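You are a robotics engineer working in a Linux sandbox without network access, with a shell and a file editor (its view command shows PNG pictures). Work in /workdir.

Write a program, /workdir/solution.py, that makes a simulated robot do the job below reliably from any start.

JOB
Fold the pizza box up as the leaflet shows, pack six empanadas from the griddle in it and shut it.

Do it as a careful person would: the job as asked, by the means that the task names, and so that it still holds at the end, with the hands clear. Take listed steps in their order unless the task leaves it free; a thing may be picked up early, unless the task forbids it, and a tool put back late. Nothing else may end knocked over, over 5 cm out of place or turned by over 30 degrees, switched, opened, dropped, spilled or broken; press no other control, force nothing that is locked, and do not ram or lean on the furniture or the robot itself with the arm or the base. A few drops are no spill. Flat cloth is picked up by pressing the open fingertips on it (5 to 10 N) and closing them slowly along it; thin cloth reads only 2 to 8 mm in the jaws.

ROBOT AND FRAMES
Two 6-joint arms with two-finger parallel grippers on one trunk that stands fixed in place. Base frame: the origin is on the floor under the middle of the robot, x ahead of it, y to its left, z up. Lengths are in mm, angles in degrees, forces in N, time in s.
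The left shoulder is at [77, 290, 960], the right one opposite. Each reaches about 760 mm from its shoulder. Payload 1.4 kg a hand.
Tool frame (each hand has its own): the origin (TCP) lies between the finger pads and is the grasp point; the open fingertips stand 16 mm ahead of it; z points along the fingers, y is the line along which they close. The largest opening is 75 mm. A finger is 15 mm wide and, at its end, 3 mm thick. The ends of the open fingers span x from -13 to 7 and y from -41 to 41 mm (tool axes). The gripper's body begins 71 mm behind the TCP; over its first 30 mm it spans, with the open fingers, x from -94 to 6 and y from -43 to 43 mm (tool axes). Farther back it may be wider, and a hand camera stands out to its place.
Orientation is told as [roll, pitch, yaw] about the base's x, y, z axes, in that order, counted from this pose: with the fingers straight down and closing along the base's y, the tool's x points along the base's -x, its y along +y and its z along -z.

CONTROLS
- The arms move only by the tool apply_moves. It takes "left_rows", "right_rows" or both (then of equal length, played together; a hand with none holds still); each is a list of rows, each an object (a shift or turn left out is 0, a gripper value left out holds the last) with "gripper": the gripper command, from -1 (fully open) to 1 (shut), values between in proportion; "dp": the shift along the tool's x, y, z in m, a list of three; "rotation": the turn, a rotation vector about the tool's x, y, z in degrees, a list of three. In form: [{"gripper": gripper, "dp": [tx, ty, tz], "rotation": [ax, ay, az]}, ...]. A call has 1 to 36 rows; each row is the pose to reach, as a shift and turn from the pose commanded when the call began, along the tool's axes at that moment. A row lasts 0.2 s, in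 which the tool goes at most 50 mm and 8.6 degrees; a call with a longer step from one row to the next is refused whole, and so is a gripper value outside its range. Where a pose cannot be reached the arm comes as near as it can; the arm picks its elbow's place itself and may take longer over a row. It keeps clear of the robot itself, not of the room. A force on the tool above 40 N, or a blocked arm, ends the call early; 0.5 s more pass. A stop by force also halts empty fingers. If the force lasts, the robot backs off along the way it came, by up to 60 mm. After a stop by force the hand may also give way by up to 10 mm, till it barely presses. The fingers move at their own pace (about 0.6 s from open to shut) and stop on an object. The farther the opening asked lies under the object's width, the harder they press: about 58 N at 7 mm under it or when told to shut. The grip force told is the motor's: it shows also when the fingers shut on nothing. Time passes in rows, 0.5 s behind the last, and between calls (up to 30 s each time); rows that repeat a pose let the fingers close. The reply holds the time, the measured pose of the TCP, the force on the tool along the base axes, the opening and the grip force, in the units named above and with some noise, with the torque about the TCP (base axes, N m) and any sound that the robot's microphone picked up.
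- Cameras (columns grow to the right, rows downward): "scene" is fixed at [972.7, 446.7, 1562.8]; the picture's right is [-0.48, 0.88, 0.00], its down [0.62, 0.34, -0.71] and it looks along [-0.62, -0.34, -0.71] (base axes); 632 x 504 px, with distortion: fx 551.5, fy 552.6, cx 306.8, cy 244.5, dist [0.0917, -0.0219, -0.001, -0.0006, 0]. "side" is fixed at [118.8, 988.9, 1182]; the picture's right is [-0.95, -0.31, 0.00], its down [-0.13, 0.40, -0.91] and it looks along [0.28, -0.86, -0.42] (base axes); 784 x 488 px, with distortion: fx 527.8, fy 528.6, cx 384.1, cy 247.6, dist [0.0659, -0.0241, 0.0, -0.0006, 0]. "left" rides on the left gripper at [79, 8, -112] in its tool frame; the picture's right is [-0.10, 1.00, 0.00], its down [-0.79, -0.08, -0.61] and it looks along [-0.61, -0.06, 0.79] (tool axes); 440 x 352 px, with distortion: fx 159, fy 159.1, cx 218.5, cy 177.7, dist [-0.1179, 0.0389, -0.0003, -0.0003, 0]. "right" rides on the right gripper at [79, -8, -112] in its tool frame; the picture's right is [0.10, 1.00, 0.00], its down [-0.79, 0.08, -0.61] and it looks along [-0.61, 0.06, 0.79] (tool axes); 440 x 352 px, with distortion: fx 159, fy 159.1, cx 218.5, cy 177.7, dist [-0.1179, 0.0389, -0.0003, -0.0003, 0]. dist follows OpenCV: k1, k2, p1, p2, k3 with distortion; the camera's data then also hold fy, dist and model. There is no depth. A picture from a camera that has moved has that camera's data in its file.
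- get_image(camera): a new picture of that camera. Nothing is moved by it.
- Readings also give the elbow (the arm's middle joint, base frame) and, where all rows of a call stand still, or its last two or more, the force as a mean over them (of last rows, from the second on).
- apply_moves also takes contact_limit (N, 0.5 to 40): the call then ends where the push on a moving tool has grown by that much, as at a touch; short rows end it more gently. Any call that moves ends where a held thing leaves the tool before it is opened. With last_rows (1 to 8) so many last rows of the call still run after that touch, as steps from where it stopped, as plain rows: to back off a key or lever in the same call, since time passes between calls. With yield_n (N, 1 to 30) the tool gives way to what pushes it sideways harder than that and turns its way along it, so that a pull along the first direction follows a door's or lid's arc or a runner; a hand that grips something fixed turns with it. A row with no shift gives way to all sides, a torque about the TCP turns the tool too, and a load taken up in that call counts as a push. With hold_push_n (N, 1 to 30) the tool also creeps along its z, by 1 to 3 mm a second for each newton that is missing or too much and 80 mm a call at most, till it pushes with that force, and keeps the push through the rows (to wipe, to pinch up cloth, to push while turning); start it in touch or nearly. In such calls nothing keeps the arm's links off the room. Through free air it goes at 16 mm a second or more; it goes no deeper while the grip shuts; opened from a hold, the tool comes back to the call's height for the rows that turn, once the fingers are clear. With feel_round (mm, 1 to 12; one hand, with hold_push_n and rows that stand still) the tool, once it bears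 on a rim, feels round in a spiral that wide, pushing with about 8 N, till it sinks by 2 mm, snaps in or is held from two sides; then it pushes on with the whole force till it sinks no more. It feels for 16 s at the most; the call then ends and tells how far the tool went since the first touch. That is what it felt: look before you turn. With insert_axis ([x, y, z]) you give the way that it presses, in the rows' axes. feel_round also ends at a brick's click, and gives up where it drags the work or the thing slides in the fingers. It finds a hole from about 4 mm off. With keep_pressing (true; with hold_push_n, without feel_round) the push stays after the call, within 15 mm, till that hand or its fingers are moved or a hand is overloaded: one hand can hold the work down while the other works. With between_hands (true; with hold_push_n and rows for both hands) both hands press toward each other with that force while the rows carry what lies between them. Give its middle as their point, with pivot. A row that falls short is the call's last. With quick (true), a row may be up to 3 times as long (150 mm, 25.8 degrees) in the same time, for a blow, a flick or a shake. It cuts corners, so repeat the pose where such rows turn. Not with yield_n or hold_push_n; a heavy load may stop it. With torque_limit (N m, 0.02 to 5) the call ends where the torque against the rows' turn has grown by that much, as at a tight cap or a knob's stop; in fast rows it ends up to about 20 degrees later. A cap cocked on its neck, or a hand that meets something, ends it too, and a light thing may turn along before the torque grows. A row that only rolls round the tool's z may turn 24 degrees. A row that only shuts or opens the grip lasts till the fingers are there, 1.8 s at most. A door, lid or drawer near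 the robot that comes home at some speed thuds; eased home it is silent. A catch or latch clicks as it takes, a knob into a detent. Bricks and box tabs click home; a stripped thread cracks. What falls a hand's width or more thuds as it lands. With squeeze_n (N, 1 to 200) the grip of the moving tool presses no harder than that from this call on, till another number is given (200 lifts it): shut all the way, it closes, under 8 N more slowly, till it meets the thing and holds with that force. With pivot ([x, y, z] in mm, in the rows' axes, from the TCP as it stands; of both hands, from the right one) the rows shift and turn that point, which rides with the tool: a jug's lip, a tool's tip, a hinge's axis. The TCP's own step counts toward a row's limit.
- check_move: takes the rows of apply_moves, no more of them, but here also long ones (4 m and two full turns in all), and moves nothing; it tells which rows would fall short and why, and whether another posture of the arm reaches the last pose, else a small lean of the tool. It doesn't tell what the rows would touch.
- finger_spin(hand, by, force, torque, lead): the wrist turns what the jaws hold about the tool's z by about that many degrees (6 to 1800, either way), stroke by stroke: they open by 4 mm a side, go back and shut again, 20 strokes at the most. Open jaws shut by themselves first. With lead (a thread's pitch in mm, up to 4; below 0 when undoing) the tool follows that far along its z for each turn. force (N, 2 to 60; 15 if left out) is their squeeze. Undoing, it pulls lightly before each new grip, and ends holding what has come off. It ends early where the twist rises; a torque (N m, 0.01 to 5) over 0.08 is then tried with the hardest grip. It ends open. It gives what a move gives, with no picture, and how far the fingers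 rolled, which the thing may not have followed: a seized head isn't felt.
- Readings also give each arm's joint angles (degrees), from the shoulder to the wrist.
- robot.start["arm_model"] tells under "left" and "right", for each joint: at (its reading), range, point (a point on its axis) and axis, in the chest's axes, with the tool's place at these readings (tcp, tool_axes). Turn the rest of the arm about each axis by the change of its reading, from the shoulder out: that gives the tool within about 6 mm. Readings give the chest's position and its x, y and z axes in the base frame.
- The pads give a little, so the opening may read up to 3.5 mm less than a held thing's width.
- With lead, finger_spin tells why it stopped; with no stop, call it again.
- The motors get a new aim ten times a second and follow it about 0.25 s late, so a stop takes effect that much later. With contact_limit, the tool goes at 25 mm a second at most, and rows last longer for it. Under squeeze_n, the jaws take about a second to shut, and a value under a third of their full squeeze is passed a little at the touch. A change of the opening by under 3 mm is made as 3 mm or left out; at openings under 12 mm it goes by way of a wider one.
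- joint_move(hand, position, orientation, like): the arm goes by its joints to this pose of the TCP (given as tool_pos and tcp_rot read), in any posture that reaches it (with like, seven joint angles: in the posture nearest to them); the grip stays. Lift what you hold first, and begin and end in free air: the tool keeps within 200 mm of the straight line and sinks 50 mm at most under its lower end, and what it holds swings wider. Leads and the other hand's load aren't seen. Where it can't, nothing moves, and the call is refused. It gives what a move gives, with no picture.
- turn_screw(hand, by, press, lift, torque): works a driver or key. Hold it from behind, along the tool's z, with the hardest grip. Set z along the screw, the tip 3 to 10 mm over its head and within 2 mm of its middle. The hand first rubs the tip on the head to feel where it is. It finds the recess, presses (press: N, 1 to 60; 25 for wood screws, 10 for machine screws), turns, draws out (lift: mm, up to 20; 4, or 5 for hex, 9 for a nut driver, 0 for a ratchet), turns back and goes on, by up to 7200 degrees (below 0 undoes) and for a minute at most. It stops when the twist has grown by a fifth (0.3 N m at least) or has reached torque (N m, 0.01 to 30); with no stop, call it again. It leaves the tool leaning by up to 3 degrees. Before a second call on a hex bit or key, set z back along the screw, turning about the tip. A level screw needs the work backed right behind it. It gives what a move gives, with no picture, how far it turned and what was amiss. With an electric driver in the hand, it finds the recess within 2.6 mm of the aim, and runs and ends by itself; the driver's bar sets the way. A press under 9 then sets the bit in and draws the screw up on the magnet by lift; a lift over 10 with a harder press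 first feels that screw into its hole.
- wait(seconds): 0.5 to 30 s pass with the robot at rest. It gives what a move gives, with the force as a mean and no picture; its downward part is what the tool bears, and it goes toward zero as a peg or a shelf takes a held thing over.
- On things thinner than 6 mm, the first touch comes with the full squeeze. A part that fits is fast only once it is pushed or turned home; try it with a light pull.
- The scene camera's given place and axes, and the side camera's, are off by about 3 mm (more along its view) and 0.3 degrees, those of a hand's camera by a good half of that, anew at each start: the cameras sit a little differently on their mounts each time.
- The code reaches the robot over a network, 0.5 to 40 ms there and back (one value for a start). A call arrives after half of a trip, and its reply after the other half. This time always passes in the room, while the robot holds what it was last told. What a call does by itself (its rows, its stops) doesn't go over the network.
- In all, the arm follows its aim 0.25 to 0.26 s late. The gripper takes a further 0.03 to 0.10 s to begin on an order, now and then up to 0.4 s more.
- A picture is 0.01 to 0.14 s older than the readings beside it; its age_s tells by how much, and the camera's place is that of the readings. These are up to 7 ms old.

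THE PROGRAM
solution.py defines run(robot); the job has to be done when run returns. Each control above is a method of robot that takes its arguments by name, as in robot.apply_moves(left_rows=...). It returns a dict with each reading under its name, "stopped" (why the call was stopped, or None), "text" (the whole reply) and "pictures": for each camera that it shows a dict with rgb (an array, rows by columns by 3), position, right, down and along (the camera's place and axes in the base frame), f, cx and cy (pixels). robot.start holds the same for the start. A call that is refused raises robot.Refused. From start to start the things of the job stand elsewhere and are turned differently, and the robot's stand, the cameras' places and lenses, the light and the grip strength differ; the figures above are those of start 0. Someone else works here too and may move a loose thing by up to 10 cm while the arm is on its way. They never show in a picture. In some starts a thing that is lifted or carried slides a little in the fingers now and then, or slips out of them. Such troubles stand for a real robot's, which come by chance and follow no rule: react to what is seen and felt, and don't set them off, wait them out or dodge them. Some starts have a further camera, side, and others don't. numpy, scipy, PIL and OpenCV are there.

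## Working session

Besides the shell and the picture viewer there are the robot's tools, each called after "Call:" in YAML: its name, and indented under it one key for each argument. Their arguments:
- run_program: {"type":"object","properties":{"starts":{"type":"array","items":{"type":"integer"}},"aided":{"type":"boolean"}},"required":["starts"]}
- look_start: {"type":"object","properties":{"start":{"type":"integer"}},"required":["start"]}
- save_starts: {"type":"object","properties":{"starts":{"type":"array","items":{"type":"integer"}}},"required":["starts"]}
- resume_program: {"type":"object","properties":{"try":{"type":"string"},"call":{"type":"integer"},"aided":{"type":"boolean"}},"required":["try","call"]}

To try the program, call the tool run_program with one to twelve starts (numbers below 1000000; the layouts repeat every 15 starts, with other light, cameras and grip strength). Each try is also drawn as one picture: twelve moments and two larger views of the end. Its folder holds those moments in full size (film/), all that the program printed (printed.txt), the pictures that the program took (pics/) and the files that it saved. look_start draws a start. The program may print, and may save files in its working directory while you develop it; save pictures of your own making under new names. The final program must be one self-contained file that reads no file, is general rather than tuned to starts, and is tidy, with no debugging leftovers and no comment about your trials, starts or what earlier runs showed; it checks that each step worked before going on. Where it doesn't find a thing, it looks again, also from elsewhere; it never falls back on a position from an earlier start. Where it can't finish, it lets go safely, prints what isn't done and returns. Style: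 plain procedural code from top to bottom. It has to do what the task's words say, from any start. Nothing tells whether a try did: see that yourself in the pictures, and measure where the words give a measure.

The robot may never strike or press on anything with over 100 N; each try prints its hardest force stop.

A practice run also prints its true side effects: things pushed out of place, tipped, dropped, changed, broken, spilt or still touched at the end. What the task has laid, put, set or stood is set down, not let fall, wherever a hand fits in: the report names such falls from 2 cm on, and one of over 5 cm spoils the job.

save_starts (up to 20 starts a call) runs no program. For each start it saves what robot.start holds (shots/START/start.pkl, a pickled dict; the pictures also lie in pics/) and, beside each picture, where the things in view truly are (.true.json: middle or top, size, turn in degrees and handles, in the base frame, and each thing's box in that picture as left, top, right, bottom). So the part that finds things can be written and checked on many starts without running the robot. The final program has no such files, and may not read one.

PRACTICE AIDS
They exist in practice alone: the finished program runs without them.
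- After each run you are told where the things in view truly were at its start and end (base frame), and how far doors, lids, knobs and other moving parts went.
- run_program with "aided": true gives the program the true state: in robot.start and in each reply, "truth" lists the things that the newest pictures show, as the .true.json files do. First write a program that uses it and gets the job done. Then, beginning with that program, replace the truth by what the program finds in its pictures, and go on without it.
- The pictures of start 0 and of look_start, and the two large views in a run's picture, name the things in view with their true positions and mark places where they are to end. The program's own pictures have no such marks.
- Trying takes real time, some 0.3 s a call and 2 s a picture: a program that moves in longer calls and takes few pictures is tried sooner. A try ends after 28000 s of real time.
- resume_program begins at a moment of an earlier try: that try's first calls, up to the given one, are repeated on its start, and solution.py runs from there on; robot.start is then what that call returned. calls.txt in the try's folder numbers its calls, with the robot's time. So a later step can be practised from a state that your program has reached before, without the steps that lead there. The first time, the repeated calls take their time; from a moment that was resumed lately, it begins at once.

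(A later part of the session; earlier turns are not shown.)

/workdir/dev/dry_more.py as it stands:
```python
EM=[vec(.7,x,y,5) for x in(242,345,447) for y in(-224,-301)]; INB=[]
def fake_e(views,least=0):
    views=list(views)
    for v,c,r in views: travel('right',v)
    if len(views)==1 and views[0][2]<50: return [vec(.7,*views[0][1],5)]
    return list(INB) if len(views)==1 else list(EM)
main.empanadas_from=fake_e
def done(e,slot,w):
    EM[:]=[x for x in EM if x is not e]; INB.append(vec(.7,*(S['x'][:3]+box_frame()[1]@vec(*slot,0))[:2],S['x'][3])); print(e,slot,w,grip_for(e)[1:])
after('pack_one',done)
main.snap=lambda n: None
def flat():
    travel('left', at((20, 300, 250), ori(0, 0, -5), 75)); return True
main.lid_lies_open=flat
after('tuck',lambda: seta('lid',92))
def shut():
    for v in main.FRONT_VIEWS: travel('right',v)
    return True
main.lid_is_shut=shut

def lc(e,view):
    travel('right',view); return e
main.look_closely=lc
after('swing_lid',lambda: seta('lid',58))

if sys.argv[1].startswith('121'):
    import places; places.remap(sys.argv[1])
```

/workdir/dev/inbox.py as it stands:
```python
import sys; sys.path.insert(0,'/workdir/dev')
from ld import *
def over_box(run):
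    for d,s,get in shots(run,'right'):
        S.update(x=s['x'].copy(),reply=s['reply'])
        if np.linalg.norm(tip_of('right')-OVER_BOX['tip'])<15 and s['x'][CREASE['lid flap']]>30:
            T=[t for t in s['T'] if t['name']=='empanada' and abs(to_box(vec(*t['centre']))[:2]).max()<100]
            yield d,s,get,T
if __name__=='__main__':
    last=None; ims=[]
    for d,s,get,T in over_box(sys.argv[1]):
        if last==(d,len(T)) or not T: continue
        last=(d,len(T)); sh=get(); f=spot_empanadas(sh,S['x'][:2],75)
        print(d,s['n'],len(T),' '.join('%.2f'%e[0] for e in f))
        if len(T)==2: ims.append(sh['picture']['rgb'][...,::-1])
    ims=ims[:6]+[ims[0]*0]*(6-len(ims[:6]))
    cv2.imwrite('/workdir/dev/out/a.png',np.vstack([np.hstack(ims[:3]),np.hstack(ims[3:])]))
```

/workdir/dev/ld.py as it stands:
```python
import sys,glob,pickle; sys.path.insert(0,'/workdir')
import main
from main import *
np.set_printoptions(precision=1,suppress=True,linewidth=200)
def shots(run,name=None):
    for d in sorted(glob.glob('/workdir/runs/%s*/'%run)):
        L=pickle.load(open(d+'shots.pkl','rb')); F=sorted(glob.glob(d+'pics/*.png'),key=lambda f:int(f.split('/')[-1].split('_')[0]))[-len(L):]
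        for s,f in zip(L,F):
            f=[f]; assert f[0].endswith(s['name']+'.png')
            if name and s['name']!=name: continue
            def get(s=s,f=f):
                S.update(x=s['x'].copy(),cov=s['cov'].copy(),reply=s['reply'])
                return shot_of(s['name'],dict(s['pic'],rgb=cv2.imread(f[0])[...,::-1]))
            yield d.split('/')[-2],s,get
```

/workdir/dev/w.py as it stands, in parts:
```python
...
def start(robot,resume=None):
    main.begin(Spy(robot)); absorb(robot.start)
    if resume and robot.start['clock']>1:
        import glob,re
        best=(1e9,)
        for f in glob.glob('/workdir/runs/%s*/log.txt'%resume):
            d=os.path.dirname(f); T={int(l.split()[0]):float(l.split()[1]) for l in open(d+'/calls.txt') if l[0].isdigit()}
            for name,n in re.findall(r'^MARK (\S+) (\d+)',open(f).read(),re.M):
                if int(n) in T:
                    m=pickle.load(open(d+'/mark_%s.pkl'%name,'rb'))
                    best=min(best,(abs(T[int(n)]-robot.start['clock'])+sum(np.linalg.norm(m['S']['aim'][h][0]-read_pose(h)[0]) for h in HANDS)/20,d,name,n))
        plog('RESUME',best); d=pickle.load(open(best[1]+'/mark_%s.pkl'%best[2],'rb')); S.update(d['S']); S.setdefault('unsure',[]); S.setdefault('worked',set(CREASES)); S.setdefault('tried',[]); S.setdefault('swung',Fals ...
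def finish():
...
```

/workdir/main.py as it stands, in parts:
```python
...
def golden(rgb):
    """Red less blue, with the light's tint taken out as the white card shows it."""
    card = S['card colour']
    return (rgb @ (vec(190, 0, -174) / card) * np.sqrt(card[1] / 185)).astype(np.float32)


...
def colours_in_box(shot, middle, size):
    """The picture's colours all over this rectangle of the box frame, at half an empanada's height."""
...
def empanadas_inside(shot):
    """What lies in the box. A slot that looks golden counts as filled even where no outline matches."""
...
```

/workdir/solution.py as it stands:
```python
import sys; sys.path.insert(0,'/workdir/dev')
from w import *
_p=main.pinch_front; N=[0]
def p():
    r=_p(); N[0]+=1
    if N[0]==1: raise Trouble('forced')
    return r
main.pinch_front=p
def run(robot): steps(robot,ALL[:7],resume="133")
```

```bash
cd /workdir; cat > /tmp/e2.py <<'E'
s=open('/workdir/dev/dry_more.py').read()
i=s.index('def fake_e'); j=s.index('def done')
s=s[:i]+'''_out=main.empanadas_outside
main.spot_empanadas=lambda *a: list(EM)
main.empanadas_inside=lambda shot: list(INB)
'''+s[j:]
open('/workdir/dev/dry_more.py','w').write(s)
E
python3 /tmp/e2.py; sed -i "s/S.setdefault('swung',False)$/S.setdefault('swung',False); S.setdefault('hooked',False)/" dry; ./dry 129_start4 fold_lid_flaps pack shut_lid | tail -20; ./dry 129_start75 fold_ears fold_front level_wall_top | tail;  ./dry 129_start75 fold_ears "S.update(hooked=True)" fold_front | tail
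cat > dev/inb2.py <<'E'
import sys; sys.path.insert(0,'/workdir/dev')
from inbox import *
from multiprocessing import Pool
cv2.setNumThreads(1)
def one(run):
    out=[]; cnt={}
    for d,s,get,T in over_box(run):
        cnt[len(T)]=cnt.get(len(T),0)+1
        if cnt[len(T)]!=2: continue
        sh=get(); f=empanadas_inside(sh)
        cover=[np.mean(golden(colours_in_box(sh,slot,(25,8)))>70) for slot in SLOTS]
        out.append('%d:%d%s(%.2f)[%s]'%(len(T),len(f),'' if len(T)==len(f) else '!!',min([e[0] for e in f]+[1]),''.join('%d'%min(9,c*10) for c in cover)))
    return run+' '+' '.join(out)
runs=[d.split('/')[-2] for r in sys.argv[1:] for d in sorted(glob.glob('/workdir/runs/%s_*/'%r))]
with Pool(2) as p: print('\n'.join(p.map(one,runs,1)))
E
time python3 dev/inb2.py 133 129 124 119
```

```text
TROUBLE not all six empanadas are in the box Traceback (most recent call last):
  File "/workdir/./dry", line 77, in <module>
    try: exec(a,vars(main)) if not a.isidentifier() else getattr(main,a)()
                                                         ~~~~~~~~~~~~~~~^^
  File "/workdir/main.py", line 1697, in pack
    raise Trouble('not all six empanadas are in the box')
main.Trouble: not all six empanadas are in the box

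fold_front calls 45, 83 s, pictures 3 box [377. 217.   5.]
level_wall_top calls 50, 100 s, pictures 4 box [377. 217.   5.]
fold_front:1389/crease_front:1259/nudge_left_side:1241 gap 21 [array([-98.,  56.,  51.]), array([ -17., -119.,   25.])]
fold_front:1389/crease_front:1264 gap 28 [array([ 99.,  33., 116.]), array([ -17., -119.,   25.])]
fold_front:1389/crease_front:1267 gap 28 [array([ 99.,  33., 116.]), array([ -17., -119.,   25.])]
S.update(hooked=True) calls 0, 0 s, pictures 0 box [377. 217.   5.]
fold_front calls 35, 74 s, pictures 3 box [377. 217.   5.]
fold_front:1389/crease_front:1259/nudge_left_side:1241 gap 21 [array([-98.,  56.,  51.]), array([ -17., -119.,   25.])]
fold_front:1389/crease_front:1264 gap 28 [array([ 99.,  33., 116.]), array([ -17., -119.,   25.])]
fold_front:1389/crease_front:1267 gap 28 [array([ 99.,  33., 116.]), array([ -17., -119.,   25.])]
133_start76 0:0(1.00)[000000] 1:1(0.58)[900000] 2:2(0.54)[990000] 3:3(0.37)[999000] 4:4(0.37)[999900] 5:5(0.35)[999990] 6:6(0.35)[999999]
133_start78 0:0(1.00)[000000] 1:1(0.61)[900000] 2:2(0.59)[990000] 3:3(0.60)[999000] 4:4(0.60)[999900] 5:5(0.54)[999990] 6:6(0.52)[999999]
133_start79 0:0(1.00)[000000] 1:1(0.57)[900000] 2:2(0.56)[990000] 3:3(0.44)[999000] 4:4(0.41)[999900] 5:5(0.44)[999990] 6:6(0.50)[999999]
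133_start81 0:0(1.00)[000000] 1:1(0.53)[900000] 2:2(0.52)[990000] 3:3(0.53)[999000] 4:4(0.50)[999900] 5:5(0.52)[999990] 6:6(0.53)[999999]
133_start82 0:0(1.00)[000000] 1:1(0.62)[900000] 2:2(0.59)[990000] 3:3(0.59)[999000] 4:4(0.57)[999900] 5:5(0.56)[999990] 6:6(0.55)[999999]
133_start85 0:0(1.00)[000000] 1:1(0.57)[900000] 2:2(0.56)[990000] 3:3(0.51)[999000] 4:4(0.49)[999900] 5:5(0.52)[999990] 6:6(0.55)[999999]
133_start87 0:0(1.00)[000000] 1:1(0.63)[900000] 2:2(0.61)[990000] 3:2!!(0.57)[990000] 4:2!!(0.00)[887000] 5:3!!(0.00)[998000] 6:2!!(0.00)[659005]
133_start88 0:0(1.00)[000000] 1:1(0.59)[900000] 2:2(0.55)[990000] 3:3(0.53)[999000] 4:4(0.49)[999900] 5:5(0.51)[999990] 6:6(0.52)[999999]
133_start89 0:0(1.00)[000000] 1:1(0.54)[900000] 2:2(0.52)[990000] 3:3(0.48)[999000] 4:4(0.46)[999900] 5:5(0.48)[999990] 6:6(0.50)[999999]
133_start92 
133_start94 0:0(1.00)[000000] 1:1(0.62)[900000] 2:2(0.58)[990000] 3:3(0.52)[999000] 4:4(0.51)[999900] 5:5(0.53)[999990] 6:6(0.57)[999999]
133_start95 0:0(1.00)[000000] 1:1(0.58)[900000] 2:2(0.57)[990000] 3:3(0.52)[999000] 4:4(0.50)[999900] 5:5(0.50)[999990] 6:6(0.49)[999999]
129_start11 0:0(1.00)[000000] 1:1(0.54)[900000] 2:2(0.57)[990000] 3:3(0.58)[999000] 4:4(0.51)[999900] 5:5(0.50)[999990] 6:6(0.39)[999999]
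129_start4 0:0(1.00)[000000] 1:1(0.51)[800000] 2:2(0.51)[890000] 3:3(0.50)[899000] 4:4(0.42)[799900] 5:5(0.49)[899990] 6:6(0.50)[899999]
129_start64 0:0(1.00)[000000] 1:1(0.60)[900000] 2:2(0.58)[990000] 3:3(0.48)[999000] 4:4(0.42)[899900] 5:5(0.47)[999990] 6:6(0.47)[899999]
129_start75 0:0(1.00)[000000] 1:1(0.62)[900000] 2:2(0.59)[990000] 3:3(0.57)[999000] 4:4(0.56)[999900] 5:5(0.55)[999990] 6:6(0.53)[999999]
129_start77 0:0(1.00)[000000] 1:1(0.52)[900000] 2:2(0.50)[990000] 3:3(0.54)[999000] 4:4(0.49)[999900] 5:5(0.51)[999990] 6:6(0.49)[999999]
129_start8 0:0(1.00)[000000] 1:1(0.60)[900000] 2:2(0.58)[990000] 3:3(0.50)[999000] 4:4(0.49)[999900] 5:5(0.47)[999990] 6:6(0.51)[999999]
129_start80 0:0(1.00)[000000] 1:1(0.58)[900000] 2:2(0.55)[990000] 3:3(0.56)[999000] 4:4(0.55)[999900] 5:5(0.57)[999990] 6:6(0.60)[999999]
129_start84 0:0(1.00)[000000] 1:1(0.55)[900000] 2:2(0.55)[990000] 3:3(0.49)[999000] 4:4(0.50)[999900] 5:5(0.52)[999990] 6:6(0.50)[999999]
124_start0 0:0(1.00)[000000] 1:1(0.62)[900000] 2:2(0.60)[990000] 3:3(0.60)[999000] 4:4(0.55)[999900] 5:5(0.55)[999990] 6:6(0.52)[999999]
124_start11 0:0(1.00)[000000] 1:1(0.54)[900000] 2:2(0.43)[990000] 3:3(0.36)[999000] 4:4(0.37)[999900] 5:5(0.33)[999990] 6:6(0.34)[999999]
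124_start19 0:0(1.00)[000000] 1:1(0.66)[900000] 2:2(0.62)[990000] 3:3(0.57)[999000] 4:4(0.56)[999900] 5:5(0.57)[999990] 6:6(0.53)[999999]
124_start34 0:0(1.00)[000000] 1:1(0.65)[900000] 2:2(0.62)[990000] 3:3(0.60)[999000] 4:4(0.57)[999900] 5:5(0.61)[999990] 6:6(0.50)[999999]
124_start4 0:0(1.00)[000000] 1:1(0.55)[900000] 2:2(0.58)[990000] 3:3(0.57)[999000] 4:4(0.50)[999900] 5:5(0.53)[999990] 6:6(0.56)[999999]
124_start49 0:0(1.00)[000000] 1:1(0.60)[900000] 2:2(0.58)[990000] 3:3(0.56)[999000] 4:4(0.39)[999900] 5:5(0.41)[999990] 6:6(0.33)[999999]
124_start5 0:0(1.00)[000000] 1:1(0.57)[900000] 2:2(0.57)[990000] 3:3(0.59)[999000] 4:4(0.54)[999900] 5:5(0.52)[999990] 6:6(0.45)[999999]
124_start8 0:0(1.00)[000000] 1:1(0.62)[900000] 2:2(0.60)[990000] 3:3(0.60)[999000] 4:4(0.58)[999900] 5:5(0.53)[999990] 6:6(0.55)[999999]
119_start60 0:0(1.00)[000000] 1:1(0.60)[900000] 2:2(0.58)[990000] 3:3(0.51)[999000] 4:4(0.49)[999900] 5:5(0.47)[999990] 6:6(0.46)[999999]
119_start61 0:0(1.00)[000000] 1:1(0.56)[900000] 2:2(0.56)[990000] 3:3(0.58)[999000] 4:4(0.48)[999900] 5:5(0.56)[999990] 6:6(0.57)[999999]
119_start62 0:0(1.00)[000000] 1:1(0.52)[900000] 2:2(0.52)[990000] 3:3(0.52)[999000] 4:4(0.51)[999900] 5:5(0.52)[999990] 6:6(0.48)[999999]
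119_start63 0:0(1.00)[000000] 1:1(0.53)[900000] 2:2(0.52)[990000] 3:3(0.54)[999000] 4:4(0.50)[999900] 5:5(0.55)[999990] 6:6(0.53)[999999]
119_start66 0:0(1.00)[000000] 1:1(0.56)[900000] 2:2(0.53)[990000] 3:3(0.55)[999000] 4:4(0.50)[999900] 5:5(0.53)[999990] 6:6(0.47)[999999]
119_start67 0:0(1.00)[000000] 1:1(0.63)[900000] 2:2(0.58)[990000] 3:3(0.59)[999000] 4:4(0.59)[999900] 5:5(0.58)[999990] 6:6(0.55)[999999]
119_start68 0:0(1.00)[000000] 1:1(0.56)[900000] 2:2(0.55)[990000] 3:3(0.54)[999000] 4:4(0.51)[999900] 5:5(0.53)[999990] 6:6(0.55)[999999]
119_start69 0:0(1.00)[000000] 1:1(0.58)[900000] 2:2(0.58)[990000] 3:3(0.55)[999000] 4:4(0.57)[999900] 5:5(0.59)[999990] 6:6(0.53)[999999]
119_start70 0:0(1.00)[000000] 1:1(0.54)[900000] 2:2(0.52)[990000] 3:3(0.51)[999000] 4:4(0.48)[999900] 5:5(0.53)[999990] 6:6(0.57)[999999]
119_start72 0:0(1.00)[000000] 1:1(0.60)[900000] 2:2(0.55)[990000] 3:3(0.54)[999000] 4:4(0.52)[999900] 5:5(0.56)[999990] 6:6(0.52)[999999]
119_start73 0:0(1.00)[000000] 1:1(0.59)[900000] 2:2(0.54)[990000] 3:3(0.54)[999000] 4:4(0.52)[999900] 5:5(0.57)[999990] 6:6(0.58)[999999]
119_start74 0:0(1.00)[000000] 1:1(0.62)[900000] 2:2(0.58)[990000] 3:3(0.55)[999000] 4:4(0.53)[999900] 5:5(0.54)[999990] 6:6(0.56)[999999]
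real	0m45.329s
user	1m26.243s
sys	0m0.752s
```

```bash
cd /workdir; cat > /tmp/d.py <<'E'
_b=back_off
def back_off():
    import traceback; print(traceback.format_exc()[-400:]); _b()
E
./dry 129_start4 fold_lid_flaps "exec(open('/tmp/d.py').read())" pack | head -30
```

```text
exec(open('/tmp/d.py').read()) calls 0, 0 s, pictures 0 box [385.  68.   4.]
^^^^^^^^^^^^^^^^^^^^^^^^^^^^^^^^^^^^^^^^^^^^^^
  File "/workdir/./dry", line 69, in w
    def w(*a,**k): r=f(*a,**k); g(*a,**k); return r
                     ~^^^^^^^^
  File "/workdir/main.py", line 1638, in pack_one
    close_gently()
    ~~~~~~~~~~~~^^
  File "/workdir/main.py", line 1609, in close_gently
    raise Trouble('the jaws found no empanada')
main.Trouble: the jaws found no empanada

^^^^^^^^^^^^^^^^^^^^^^^^^^^^^^^^^^^^^^^^^^^^^^
  File "/workdir/./dry", line 69, in w
    def w(*a,**k): r=f(*a,**k); g(*a,**k); return r
                     ~^^^^^^^^
  File "/workdir/main.py", line 1638, in pack_one
    close_gently()
    ~~~~~~~~~~~~^^
  File "/workdir/main.py", line 1609, in close_gently
    raise Trouble('the jaws found no empanada')
main.Trouble: the jaws found no empanada

^^^^^^^^^^^^^^^^^^^^^^^^^^^^^^^^^^^^^^^^^^^^^^
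  File "/workdir/./dry", line 69, in w
    def w(*a,**k): r=f(*a,**k); g(*a,**k); return r
                     ~^^^^^^^^
  File "/workdir/main.py", line 1638, in pack_one
    close_gently()
    ~~~~~~~~~~~~^^Exception ignored on flushing sys.stdout:
BrokenPipeError: [Errno 32] Broken pipe
```

```bash
cd /workdir; echo "main.close_gently=lambda: None" >> dev/dry_more.py; ./dry 129_start4 fold_lid_flaps pack shut_lid | tail -14; python3 -m pyflakes main.py 2>&1 | head; cp main.py solution.py; cp main.py dev/good_136.py; cp -r src dev/src_136
```

```text
[   1.  242. -224.    5.] [-45. -49.] 62.0 (np.float64(0.0), 15)
[   1.  242. -301.    5.] [-45.   0.] 62 (np.float64(0.0), 15)
[   1.  345. -224.    5.] [-45.  50.] 62.0 (np.float64(0.0), -30)
[   1.  345. -301.    5.] [ 45. -49.] 62 (np.float64(0.0), -30)
[   1.  447. -224.    5.] [45.  0.] 62.0 (np.float64(0.0), -30)
[   1.  447. -301.    5.] [45. 50.] 62 (np.float64(0.0), -30)
pack calls 71, 130 s, pictures 9 box [384.  58.   5.]
shut_lid calls 108, 251 s, pictures 13 box [384.  58.   5.]
shut_lid:1872/swing_lid:1782 leaflet left 14 [391. 569. 820.]
python3.13: No module named pyflakes
```

Call:
run_program:
  starts: [100,101,102,103,104,105,106,107,108,109,110,111]

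```text
start 100: the program ran to its end; ended at 1149 s after 640 calls; force stops 1, the hardest at 40 N; side effects: none; picture: runs/136_start100/film.png
truly, at the start (base frame, mm): pizza box middle [428.0, 163.0, 741.0], turned -3.0 degrees; empanada middle [453.0, -306.0, 757.0], turned -1.0 degrees; pizza box inside top [428.0, 165.0, 743.0], turned -3.0 degrees; empanada middle [448.0, -228.0, 757.0], turned 8.0 degrees; empanada middle [551.0, -221.0, 757.0], turned 1.0 degrees; empanada middle [659.0, -293.0, 757.0], turned 2.0 degrees; empanada middle [556.0, -299.0, 757.0], turned 10.0 degrees; empanada middle [654.0, -215.0, 757.0], turned 9.0 degrees; pizza box left front ear middle [296.0, 42.0, 741.0], turned to -0.0 degrees (shut 90.0, open 0.0); pizza box left side middle [301.0, 169.0, 741.0], turned to 0.0 degrees (shut 90.0, open 0.0); pizza box front wall middle [422.0, 36.0, 741.0], turned to -0.0 degrees (shut 90.0, open 0.0); pizza box wall top middle [421.0, 7.0, 741.0], turned to -0.0 degrees (shut 90.0, open 0.0); pizza box inner wall middle [420.0, -21.0, 741.0], turned to 0.0 degrees (shut 90.0, open 0.0); pizza box left back ear middle [307.0, 296.0, 741.0], turned to 0.0 degrees (shut 90.0, open 0.0); pizza box right front ear middle [549.0, 30.0, 741.0], turned to -0.0 degrees (shut 90.0, open 0.0); pizza box back wall middle [434.0, 290.0, 741.0], turned to -0.0 degrees (shut 90.0, open 0.0)
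truly, at the end (base frame, mm): pizza box middle [379.0, 54.0, 741.0], turned 3.0 degrees; empanada middle [338.0, 1.0, 756.0], turned 7.0 degrees; pizza box inside top [379.0, 56.0, 743.0], turned 3.0 degrees; empanada middle [338.0, 49.0, 756.0], turned 8.0 degrees; empanada middle [339.0, 101.0, 756.0], turned 3.0 degrees; empanada middle [428.0, 7.0, 756.0], turned 7.0 degrees; empanada middle [425.0, 55.0, 756.0], turned 11.0 degrees; empanada middle [421.0, 108.0, 756.0], turned 9.0 degrees; sponge middle [310.0, -590.0, 836.0], turned 0.0 degrees; pastry ball middle [310.0, -720.0, 836.0], turned 83.0 degrees; kitchen scale middle [70.0, -650.0, 829.0], turned 180.0 degrees; pastry ball middle [380.0, -720.0, 836.0], turned 41.0 degrees; pestle middle [190.0, -800.0, 890.0], turned 0.0 degrees; pizza box left back ear middle [301.0, 149.0, 767.0], turned to 89.5 degrees (shut 90.0, open 0.0); pizza box back wall middle [374.0, 156.0, 767.0], turned to 88.1 degrees (shut 90.0, open 0.0); pizza box right back ear middle [447.0, 156.0, 767.0], turned to 89.5 degrees (shut 90.0, open 0.0)
truly, parts that move: pizza box left front ear turns from 90 (shut) to 0 (open) degrees: -0 at the start, -3.3 to 151.8 on the way, 89.6 at the end; pizza box left side turns from 90 (shut) to 0 (open) degrees: 0 at the start, 0 to 136.7 on the way, 89.5 at the end; pizza box front wall turns from 90 (shut) to 0 (open) degrees: -0 at the start, -0 to 90.5 on the way, 89.4 at the end; pizza box wall top turns from 90 (shut) to 0 (open) degrees: -0 at the start, -0 to 91.2 on the way, 91 at the end; pizza box inner wall turns from 90 (shut) to 0 (open) degrees: 0 at the start, 0 to 115.2 on the way, 88.2 at the end; pizza box left back ear turns from 90 (shut) to 0 (open) degrees: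 0 at the start, -3.4 to 168.7 on the way, 89.5 at the end; pizza box right front ear turns from 90 (shut) to 0 (open) degrees: -0 at the start, -2.7 to 151.4 on the way, 89.6 at the end; pizza box back wall turns from 90 (shut) to 0 (open) degrees: -0 at the start, -3 to 90.6 on the way, 88.1 at the end
The box is folded, holds six empanadas and is shut.

start 101: the program ran to its end; ended at 1158 s after 655 calls; force stops 0; side effects: none; picture: runs/136_start101/film.png
truly, at the start (base frame, mm): pizza box middle [351.0, 110.0, 741.0], turned 27.0 degrees; empanada middle [409.0, -199.0, 757.0], turned 169.0 degrees; pizza box inside top [351.0, 112.0, 743.0], turned 27.0 degrees; empanada middle [507.0, -228.0, 757.0], turned 158.0 degrees; empanada middle [288.0, -244.0, 757.0], turned 168.0 degrees; empanada middle [386.0, -273.0, 757.0], turned 160.0 degrees; empanada middle [310.0, -169.0, 757.0], turned 161.0 degrees; empanada middle [485.0, -303.0, 757.0], turned 167.0 degrees; pizza box left side middle [238.0, 52.0, 741.0], turned to 0.0 degrees (shut 90.0, open 0.0); pizza box left front ear middle [297.0, -62.0, 741.0], turned to -0.0 degrees (shut 90.0, open 0.0); griddle middle [398.0, -234.0, 745.0], turned 73.0 degrees; pizza box front wall middle [410.0, -3.0, 741.0], turned to -0.0 degrees (shut 90.0, open 0.0); pizza box wall top middle [423.0, -29.0, 741.0], turned to -0.0 degrees (shut 90.0, open 0.0); pizza box left back ear middle [180.0, 164.0, 741.0], turned to 0.0 degrees (shut 90.0, open 0.0); pizza box inner wall middle [436.0, -54.0, 741.0], turned to 0.0 degrees (shut 90.0, open 0.0); pizza box back wall middle [293.0, 223.0, 741.0], turned to -0.0 degrees (shut 90.0, open 0.0)
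truly, at the end (base frame, mm): pizza box middle [388.0, 54.0, 741.0], turned 3.0 degrees; empanada middle [347.0, 2.0, 756.0], turned -177.0 degrees; pizza box inside top [388.0, 56.0, 743.0], turned 3.0 degrees; empanada middle [345.0, 49.0, 756.0], turned -176.0 degrees; empanada middle [344.0, 101.0, 756.0], turned -178.0 degrees; empanada middle [437.0, 7.0, 756.0], turned -177.0 degrees; empanada middle [434.0, 58.0, 756.0], turned -176.0 degrees; empanada middle [430.0, 110.0, 756.0], turned -179.0 degrees; sponge middle [210.0, -590.0, 836.0], turned 0.0 degrees; pastry ball middle [280.0, -720.0, 836.0], turned 41.0 degrees; pastry ball middle [210.0, -720.0, 836.0], turned 83.0 degrees; griddle middle [398.0, -234.0, 745.0], turned 74.0 degrees; pizza box left back ear middle [310.0, 149.0, 767.0], turned to 89.5 degrees (shut 90.0, open 0.0); pizza box back wall middle [382.0, 157.0, 767.0], turned to 87.9 degrees (shut 90.0, open 0.0); kitchen scale middle [-30.0, -650.0, 829.0], turned 180.0 degrees; kitchen scale tare button middle [-85.0, -564.0, 839.0], slid to -0.0 (shut 0.0, open 2.0)
truly, parts that move: pizza box left side turns from 90 (shut) to 0 (open) degrees: 0 at the start, 0 to 137.5 on the way, 89.6 at the end; pizza box left front ear turns from 90 (shut) to 0 (open) degrees: -0 at the start, -4.5 to 154.8 on the way, 89.6 at the end; pizza box front wall turns from 90 (shut) to 0 (open) degrees: -0 at the start, -0 to 90.6 on the way, 89.4 at the end; pizza box wall top turns from 90 (shut) to 0 (open) degrees: -0 at the start, -0 to 91.2 on the way, 91 at the end; pizza box left back ear turns from 90 (shut) to 0 (open) degrees: 0 at the start, -4.6 to 165.5 on the way, 89.5 at the end; pizza box inner wall turns from 90 (shut) to 0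 (open) degrees: 0 at the start, 0 to 112.8 on the way, 88.2 at the end; pizza box back wall turns from 90 (shut) to 0 (open) degrees: -0 at the start, -2.9 to 90.6 on the way, 87.9 at the end; pizza box right side turns from 90 (shut) to 0 (open) degrees: 0 at the start, 0 to 135.7 on the way, 90 at the end
The box is folded, holds six empanadas and is shut.

start 102: the program ran to its end; ended at 1097 s after 621 calls; force stops 0; side effects: none; picture: runs/136_start102/film.png
truly, at the start (base frame, mm): pizza box middle [374.0, 173.0, 741.0], turned -11.0 degrees; empanada middle [382.0, -110.0, 757.0], turned -2.0 degrees; pizza box inside top [375.0, 175.0, 743.0], turned -11.0 degrees; empanada middle [279.0, -112.0, 757.0], turned 5.0 degrees; empanada middle [486.0, -187.0, 757.0], turned -1.0 degrees; empanada middle [485.0, -109.0, 757.0], turned 6.0 degrees; empanada middle [280.0, -190.0, 757.0], turned -4.0 degrees; empanada middle [383.0, -188.0, 757.0], turned 7.0 degrees; pizza box front wall middle [350.0, 48.0, 741.0], turned to -0.0 degrees (shut 90.0, open 0.0); pizza box wall top middle [345.0, 20.0, 741.0], turned to -0.0 degrees (shut 90.0, open 0.0); pizza box inner wall middle [339.0, -8.0, 741.0], turned to 0.0 degrees (shut 90.0, open 0.0); pizza box left front ear middle [225.0, 72.0, 741.0], turned to -0.0 degrees (shut 90.0, open 0.0); pizza box left side middle [249.0, 197.0, 741.0], turned to 0.0 degrees (shut 90.0, open 0.0); pizza box right front ear middle [475.0, 24.0, 741.0], turned to -0.0 degrees (shut 90.0, open 0.0); griddle middle [382.0, -151.0, 745.0], turned -89.0 degrees; pizza box right side middle [499.0, 149.0, 741.0], turned to 0.0 degrees (shut 90.0, open 0.0)
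truly, at the end (base frame, mm): pizza box middle [386.0, 57.0, 741.0], turned 3.0 degrees; empanada middle [348.0, 3.0, 756.0], turned 5.0 degrees; pizza box inside top [386.0, 59.0, 743.0], turned 3.0 degrees; empanada middle [344.0, 54.0, 756.0], turned 4.0 degrees; empanada middle [340.0, 107.0, 756.0], turned 4.0 degrees; empanada middle [434.0, 10.0, 756.0], turned 4.0 degrees; empanada middle [430.0, 59.0, 756.0], turned 5.0 degrees; empanada middle [430.0, 113.0, 756.0], turned 4.0 degrees; sponge middle [260.0, -540.0, 836.0], turned 0.0 degrees; pastry ball middle [260.0, -670.0, 836.0], turned 83.0 degrees; pastry ball middle [330.0, -670.0, 836.0], turned 41.0 degrees; kitchen scale middle [20.0, -600.0, 829.0], turned 180.0 degrees; kitchen scale tare button middle [-35.0, -514.0, 839.0], slid to -0.0 (shut 0.0, open 2.0); pestle middle [140.0, -750.0, 890.0], turned 0.0 degrees; pizza box left back ear middle [309.0, 152.0, 767.0], turned to 89.5 degrees (shut 90.0, open 0.0); pizza box back wall middle [382.0, 160.0, 767.0], turned to 88.4 degrees (shut 90.0, open 0.0)
truly, parts that move: pizza box front wall turns from 90 (shut) to 0 (open) degrees: -0 at the start, -0 to 90.6 on the way, 89.4 at the end; pizza box wall top turns from 90 (shut) to 0 (open) degrees: -0 at the start, -0.1 to 89.8 on the way, 89.6 at the end; pizza box inner wall turns from 90 (shut) to 0 (open) degrees: 0 at the start, 0 to 115.4 on the way, 89.6 at the end; pizza box left front ear turns from 90 (shut) to 0 (open) degrees: -0 at the start, -1.8 to 153.7 on the way, 89.6 at the end; pizza box left side turns from 90 (shut) to 0 (open) degrees: 0 at the start, 0 to 135.6 on the way, 89.5 at the end; pizza box right front ear turns from 90 (shut) to 0 (open) degrees: -0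 at the start, -2.3 to 152.6 on the way, 89.6 at the end; pizza box right side turns from 90 (shut) to 0 (open) degrees: 0 at the start, 0 to 136 on the way, 89.8 at the end; pizza box back wall turns from 90 (shut) to 0 (open) degrees: -0 at the start, -3 to 90.6 on the way, 88.4 at the end
The box is folded, holds six empanadas and is shut.

start 103: the program ran to its end; ended at 1190 s after 660 calls; force stops 0; side effects: none; picture: runs/136_start103/film.png
truly, at the start (base frame, mm): pizza box middle [534.0, 131.0, 741.0], turned 20.0 degrees; empanada middle [402.0, -288.0, 757.0], turned -3.0 degrees; pizza box inside top [533.0, 133.0, 743.0], turned 20.0 degrees; empanada middle [505.0, -285.0, 757.0], turned 7.0 degrees; empanada middle [503.0, -207.0, 757.0], turned -2.0 degrees; empanada middle [606.0, -205.0, 757.0], turned 6.0 degrees; empanada middle [608.0, -283.0, 757.0], turned -1.0 degrees; empanada middle [400.0, -210.0, 757.0], turned 6.0 degrees; sponge middle [360.0, -640.0, 836.0], turned 0.0 degrees; kitchen scale middle [120.0, -700.0, 829.0], turned 180.0 degrees; pastry ball middle [360.0, -770.0, 836.0], turned 83.0 degrees; pastry ball middle [430.0, -770.0, 836.0], turned 41.0 degrees; pizza box left side middle [414.0, 87.0, 741.0], turned to 0.0 degrees (shut 90.0, open 0.0); pestle middle [240.0, -850.0, 890.0], turned 0.0 degrees; pizza box left back ear middle [370.0, 205.0, 741.0], turned to 0.0 degrees (shut 90.0, open 0.0); pizza box left front ear middle [459.0, -33.0, 741.0], turned to -0.0 degrees (shut 90.0, open 0.0)
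truly, at the end (base frame, mm): pizza box middle [386.0, 56.0, 741.0], turned 3.0 degrees; empanada middle [345.0, 2.0, 756.0], turned 6.0 degrees; pizza box inside top [386.0, 58.0, 743.0], turned 3.0 degrees; empanada middle [342.0, 52.0, 756.0], turned 6.0 degrees; empanada middle [341.0, 105.0, 756.0], turned 5.0 degrees; empanada middle [435.0, 9.0, 756.0], turned 5.0 degrees; empanada middle [432.0, 57.0, 756.0], turned 3.0 degrees; empanada middle [429.0, 110.0, 756.0], turned 4.0 degrees; sponge middle [360.0, -640.0, 836.0], turned 0.0 degrees; kitchen scale middle [120.0, -700.0, 829.0], turned 180.0 degrees; pastry ball middle [360.0, -770.0, 836.0], turned 83.0 degrees; pizza box left back ear middle [308.0, 151.0, 767.0], turned to 89.5 degrees (shut 90.0, open 0.0); pizza box back wall middle [381.0, 159.0, 767.0], turned to 87.8 degrees (shut 90.0, open 0.0); pastry ball middle [430.0, -770.0, 836.0], turned 41.0 degrees; griddle middle [504.0, -248.0, 745.0], turned -89.0 degrees; pizza box right back ear middle [454.0, 158.0, 767.0], turned to 89.5 degrees (shut 90.0, open 0.0)
truly, parts that move: pizza box left side turns from 90 (shut) to 0 (open) degrees: 0 at the start, 0 to 135.5 on the way, 89.6 at the end; pizza box left back ear turns from 90 (shut) to 0 (open) degrees: 0 at the start, -2 to 169.4 on the way, 89.5 at the end; pizza box left front ear turns from 90 (shut) to 0 (open) degrees: -0 at the start, -2 to 172 on the way, 89.6 at the end; pizza box left lid wing turns from 90 (shut) to 0 (open) degrees: 0 at the start, 0 to 155.3 on the way, 90.3 at the end; pizza box back wall turns from 90 (shut) to 0 (open) degrees: -0 at the start, -2.8 to 90.6 on the way, 87.8 at the end; pizza box front wall turns from 90 (shut) to 0 (open)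 degrees: -0 at the start, -0 to 90.5 on the way, 89.4 at the end; pizza box wall top turns from 90 (shut) to 0 (open) degrees: -0 at the start, -0 to 91.1 on the way, 90.9 at the end; pizza box inner wall turns from 90 (shut) to 0 (open) degrees: -0 at the start, -0 to 115.4 on the way, 88.3 at the end
The box is folded, holds six empanadas and is shut.

start 104: the program ran to its end; ended at 1110 s after 633 calls; force stops 0; side effects: none; picture: runs/136_start104/film.png
truly, at the start (base frame, mm): pizza box middle [398.0, 209.0, 741.0], turned 14.0 degrees; empanada middle [624.0, -249.0, 757.0], turned -19.0 degrees; pizza box inside top [398.0, 211.0, 743.0], turned 14.0 degrees; empanada middle [549.0, -144.0, 757.0], turned -20.0 degrees; empanada middle [526.0, -219.0, 757.0], turned -11.0 degrees; empanada middle [647.0, -175.0, 757.0], turned -12.0 degrees; empanada middle [428.0, -188.0, 757.0], turned -22.0 degrees; empanada middle [451.0, -114.0, 757.0], turned -13.0 degrees; pizza box left front ear middle [306.0, 55.0, 741.0], turned to -0.0 degrees (shut 90.0, open 0.0); pizza box left side middle [275.0, 178.0, 741.0], turned to 0.0 degrees (shut 90.0, open 0.0); pizza box front wall middle [429.0, 86.0, 741.0], turned to -0.0 degrees (shut 90.0, open 0.0); pizza box wall top middle [436.0, 58.0, 741.0], turned to -0.0 degrees (shut 90.0, open 0.0); pizza box inner wall middle [443.0, 30.0, 741.0], turned to -0.0 degrees (shut 90.0, open 0.0); griddle middle [537.0, -183.0, 745.0], turned -107.0 degrees; sponge middle [310.0, -540.0, 836.0], turned 0.0 degrees; pizza box left back ear middle [244.0, 301.0, 741.0], turned to 0.0 degrees (shut 90.0, open 0.0)
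truly, at the end (base frame, mm): pizza box middle [386.0, 50.0, 741.0], turned 3.0 degrees; empanada middle [344.0, -4.0, 756.0], turned 5.0 degrees; pizza box inside top [386.0, 52.0, 743.0], turned 3.0 degrees; empanada middle [343.0, 45.0, 756.0], turned 4.0 degrees; empanada middle [337.0, 98.0, 756.0], turned 5.0 degrees; empanada middle [433.0, 4.0, 756.0], turned 4.0 degrees; empanada middle [429.0, 50.0, 756.0], turned 5.0 degrees; empanada middle [431.0, 105.0, 756.0], turned 3.0 degrees; sponge middle [310.0, -540.0, 836.0], turned 0.0 degrees; pastry ball middle [310.0, -670.0, 836.0], turned 83.0 degrees; kitchen scale middle [70.0, -600.0, 829.0], turned 180.0 degrees; pastry ball middle [380.0, -670.0, 836.0], turned 41.0 degrees; pestle middle [190.0, -750.0, 890.0], turned 0.0 degrees; pizza box left back ear middle [308.0, 144.0, 767.0], turned to 89.5 degrees (shut 90.0, open 0.0); pizza box back wall middle [380.0, 152.0, 767.0], turned to 87.7 degrees (shut 90.0, open 0.0); pizza box right back ear middle [454.0, 152.0, 767.0], turned to 89.5 degrees (shut 90.0, open 0.0)
truly, parts that move: pizza box left front ear turns from 90 (shut) to 0 (open) degrees: -0 at the start, -4 to 156.4 on the way, 89.6 at the end; pizza box left side turns from 90 (shut) to 0 (open) degrees: 0 at the start, 0 to 137.5 on the way, 89.6 at the end; pizza box front wall turns from 90 (shut) to 0 (open) degrees: -0 at the start, -0 to 90.6 on the way, 89.5 at the end; pizza box wall top turns from 90 (shut) to 0 (open) degrees: -0 at the start, -0 to 91.5 on the way, 91.3 at the end; pizza box inner wall turns from 90 (shut) to 0 (open) degrees: -0 at the start, -0 to 115 on the way, 88.4 at the end; pizza box left back ear turns from 90 (shut) to 0 (open) degrees: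 0 at the start, -4 to 166.7 on the way, 89.5 at the end; kitchen scale tare button slides from 0 (shut) to 2 (open) mm: -0 at the start, -0 to -0 on the way, -0 at the end; pizza box right side turns from 90 (shut) to 0 (open) degrees: 0 at the start, 0 to 134.7 on the way, 89.6 at the end
The box is folded, holds six empanadas and is shut.

start 105: the program ran to its end; ended at 1125 s after 647 calls; force stops 0; side effects: none; picture: runs/136_start105/film.png
truly, at the start (base frame, mm): pizza box middle [303.0, 180.0, 741.0], turned -2.0 degrees; empanada middle [557.0, -196.0, 757.0], turned -5.0 degrees; pizza box inside top [303.0, 182.0, 743.0], turned -2.0 degrees; empanada middle [454.0, -190.0, 757.0], turned 3.0 degrees; empanada middle [352.0, -185.0, 757.0], turned -8.0 degrees; empanada middle [356.0, -107.0, 757.0], turned 1.0 degrees; empanada middle [459.0, -112.0, 757.0], turned -6.0 degrees; empanada middle [562.0, -118.0, 757.0], turned 2.0 degrees; sponge middle [210.0, -540.0, 836.0], turned 0.0 degrees; pizza box front wall middle [299.0, 53.0, 741.0], turned to -0.0 degrees (shut 90.0, open 0.0); pastry ball middle [280.0, -670.0, 836.0], turned 41.0 degrees; pastry ball middle [210.0, -670.0, 836.0], turned 83.0 degrees; pizza box wall top middle [298.0, 24.0, 741.0], turned to -0.0 degrees (shut 90.0, open 0.0); pizza box inner wall middle [297.0, -5.0, 741.0], turned to 0.0 degrees (shut 90.0, open 0.0); pizza box right front ear middle [426.0, 49.0, 741.0], turned to -0.0 degrees (shut 90.0, open 0.0); pizza box right side middle [430.0, 176.0, 741.0], turned to 0.0 degrees (shut 90.0, open 0.0)
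truly, at the end (base frame, mm): pizza box middle [391.0, 60.0, 741.0], turned 3.0 degrees; empanada middle [349.0, 6.0, 756.0], turned 5.0 degrees; pizza box inside top [391.0, 62.0, 743.0], turned 3.0 degrees; empanada middle [349.0, 55.0, 756.0], turned 4.0 degrees; empanada middle [344.0, 107.0, 756.0], turned 5.0 degrees; empanada middle [439.0, 14.0, 756.0], turned 4.0 degrees; empanada middle [434.0, 65.0, 756.0], turned 4.0 degrees; empanada middle [431.0, 117.0, 756.0], turned 4.0 degrees; sponge middle [210.0, -540.0, 836.0], turned 0.0 degrees; pastry ball middle [280.0, -670.0, 836.0], turned 41.0 degrees; pastry ball middle [210.0, -670.0, 836.0], turned 83.0 degrees; pestle middle [90.0, -750.0, 890.0], turned 0.0 degrees; pizza box left back ear middle [312.0, 154.0, 767.0], turned to 89.5 degrees (shut 90.0, open 0.0); kitchen scale middle [-30.0, -600.0, 829.0], turned 180.0 degrees; pizza box back wall middle [385.0, 162.0, 767.0], turned to 88.6 degrees (shut 90.0, open 0.0); pizza box right back ear middle [458.0, 163.0, 767.0], turned to 89.5 degrees (shut 90.0, open 0.0)
truly, parts that move: pizza box front wall turns from 90 (shut) to 0 (open) degrees: -0 at the start, -0 to 90.5 on the way, 89.4 at the end; pizza box wall top turns from 90 (shut) to 0 (open) degrees: -0 at the start, -0 to 90.1 on the way, 90 at the end; pizza box inner wall turns from 90 (shut) to 0 (open) degrees: 0 at the start, 0 to 112.3 on the way, 89.2 at the end; pizza box right front ear turns from 90 (shut) to 0 (open) degrees: -0 at the start, -2.2 to 154.5 on the way, 89.6 at the end; pizza box right side turns from 90 (shut) to 0 (open) degrees: 0 at the start, 0 to 136 on the way, 89.7 at the end; pizza box back wall turns from 90 (shut) to 0 (open) degrees: -0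 at the start, -2.9 to 90.7 on the way, 88.6 at the end; pizza box left side turns from 90 (shut) to 0 (open) degrees: 0 at the start, 0 to 136.2 on the way, 89.5 at the end; pizza box right back ear turns from 90 (shut) to 0 (open) degrees: 0 at the start, -2.3 to 166.8 on the way, 89.5 at the end
The box is folded, holds six empanadas and is shut.

start 106: the program ran to its end; ended at 1235 s after 701 calls; force stops 1, the hardest at 40 N; side effects: none; picture: runs/136_start106/film.png
truly, at the start (base frame, mm): pizza box middle [460.0, 87.0, 741.0], turned 2.0 degrees; empanada middle [479.0, -252.0, 757.0], turned -151.0 degrees; pizza box inside top [460.0, 88.0, 743.0], turned 2.0 degrees; empanada middle [510.0, -324.0, 757.0], turned -160.0 degrees; empanada middle [384.0, -292.0, 757.0], turned -159.0 degrees; empanada middle [415.0, -364.0, 757.0], turned -152.0 degrees; empanada middle [574.0, -211.0, 757.0], turned -162.0 degrees; empanada middle [605.0, -283.0, 757.0], turned -153.0 degrees; pizza box left side middle [333.0, 83.0, 741.0], turned to 0.0 degrees (shut 90.0, open 0.0); pizza box left front ear middle [336.0, -44.0, 741.0], turned to -0.0 degrees (shut 90.0, open 0.0); pizza box left back ear middle [329.0, 210.0, 741.0], turned to 0.0 degrees (shut 90.0, open 0.0); griddle middle [494.0, -286.0, 745.0], turned 113.0 degrees; pizza box front wall middle [463.0, -40.0, 741.0], turned to -0.0 degrees (shut 90.0, open 0.0); pizza box wall top middle [464.0, -69.0, 741.0], turned to -0.0 degrees (shut 90.0, open 0.0); sponge middle [310.0, -640.0, 836.0], turned 0.0 degrees; pizza box inner wall middle [465.0, -98.0, 741.0], turned to 0.0 degrees (shut 90.0, open 0.0)
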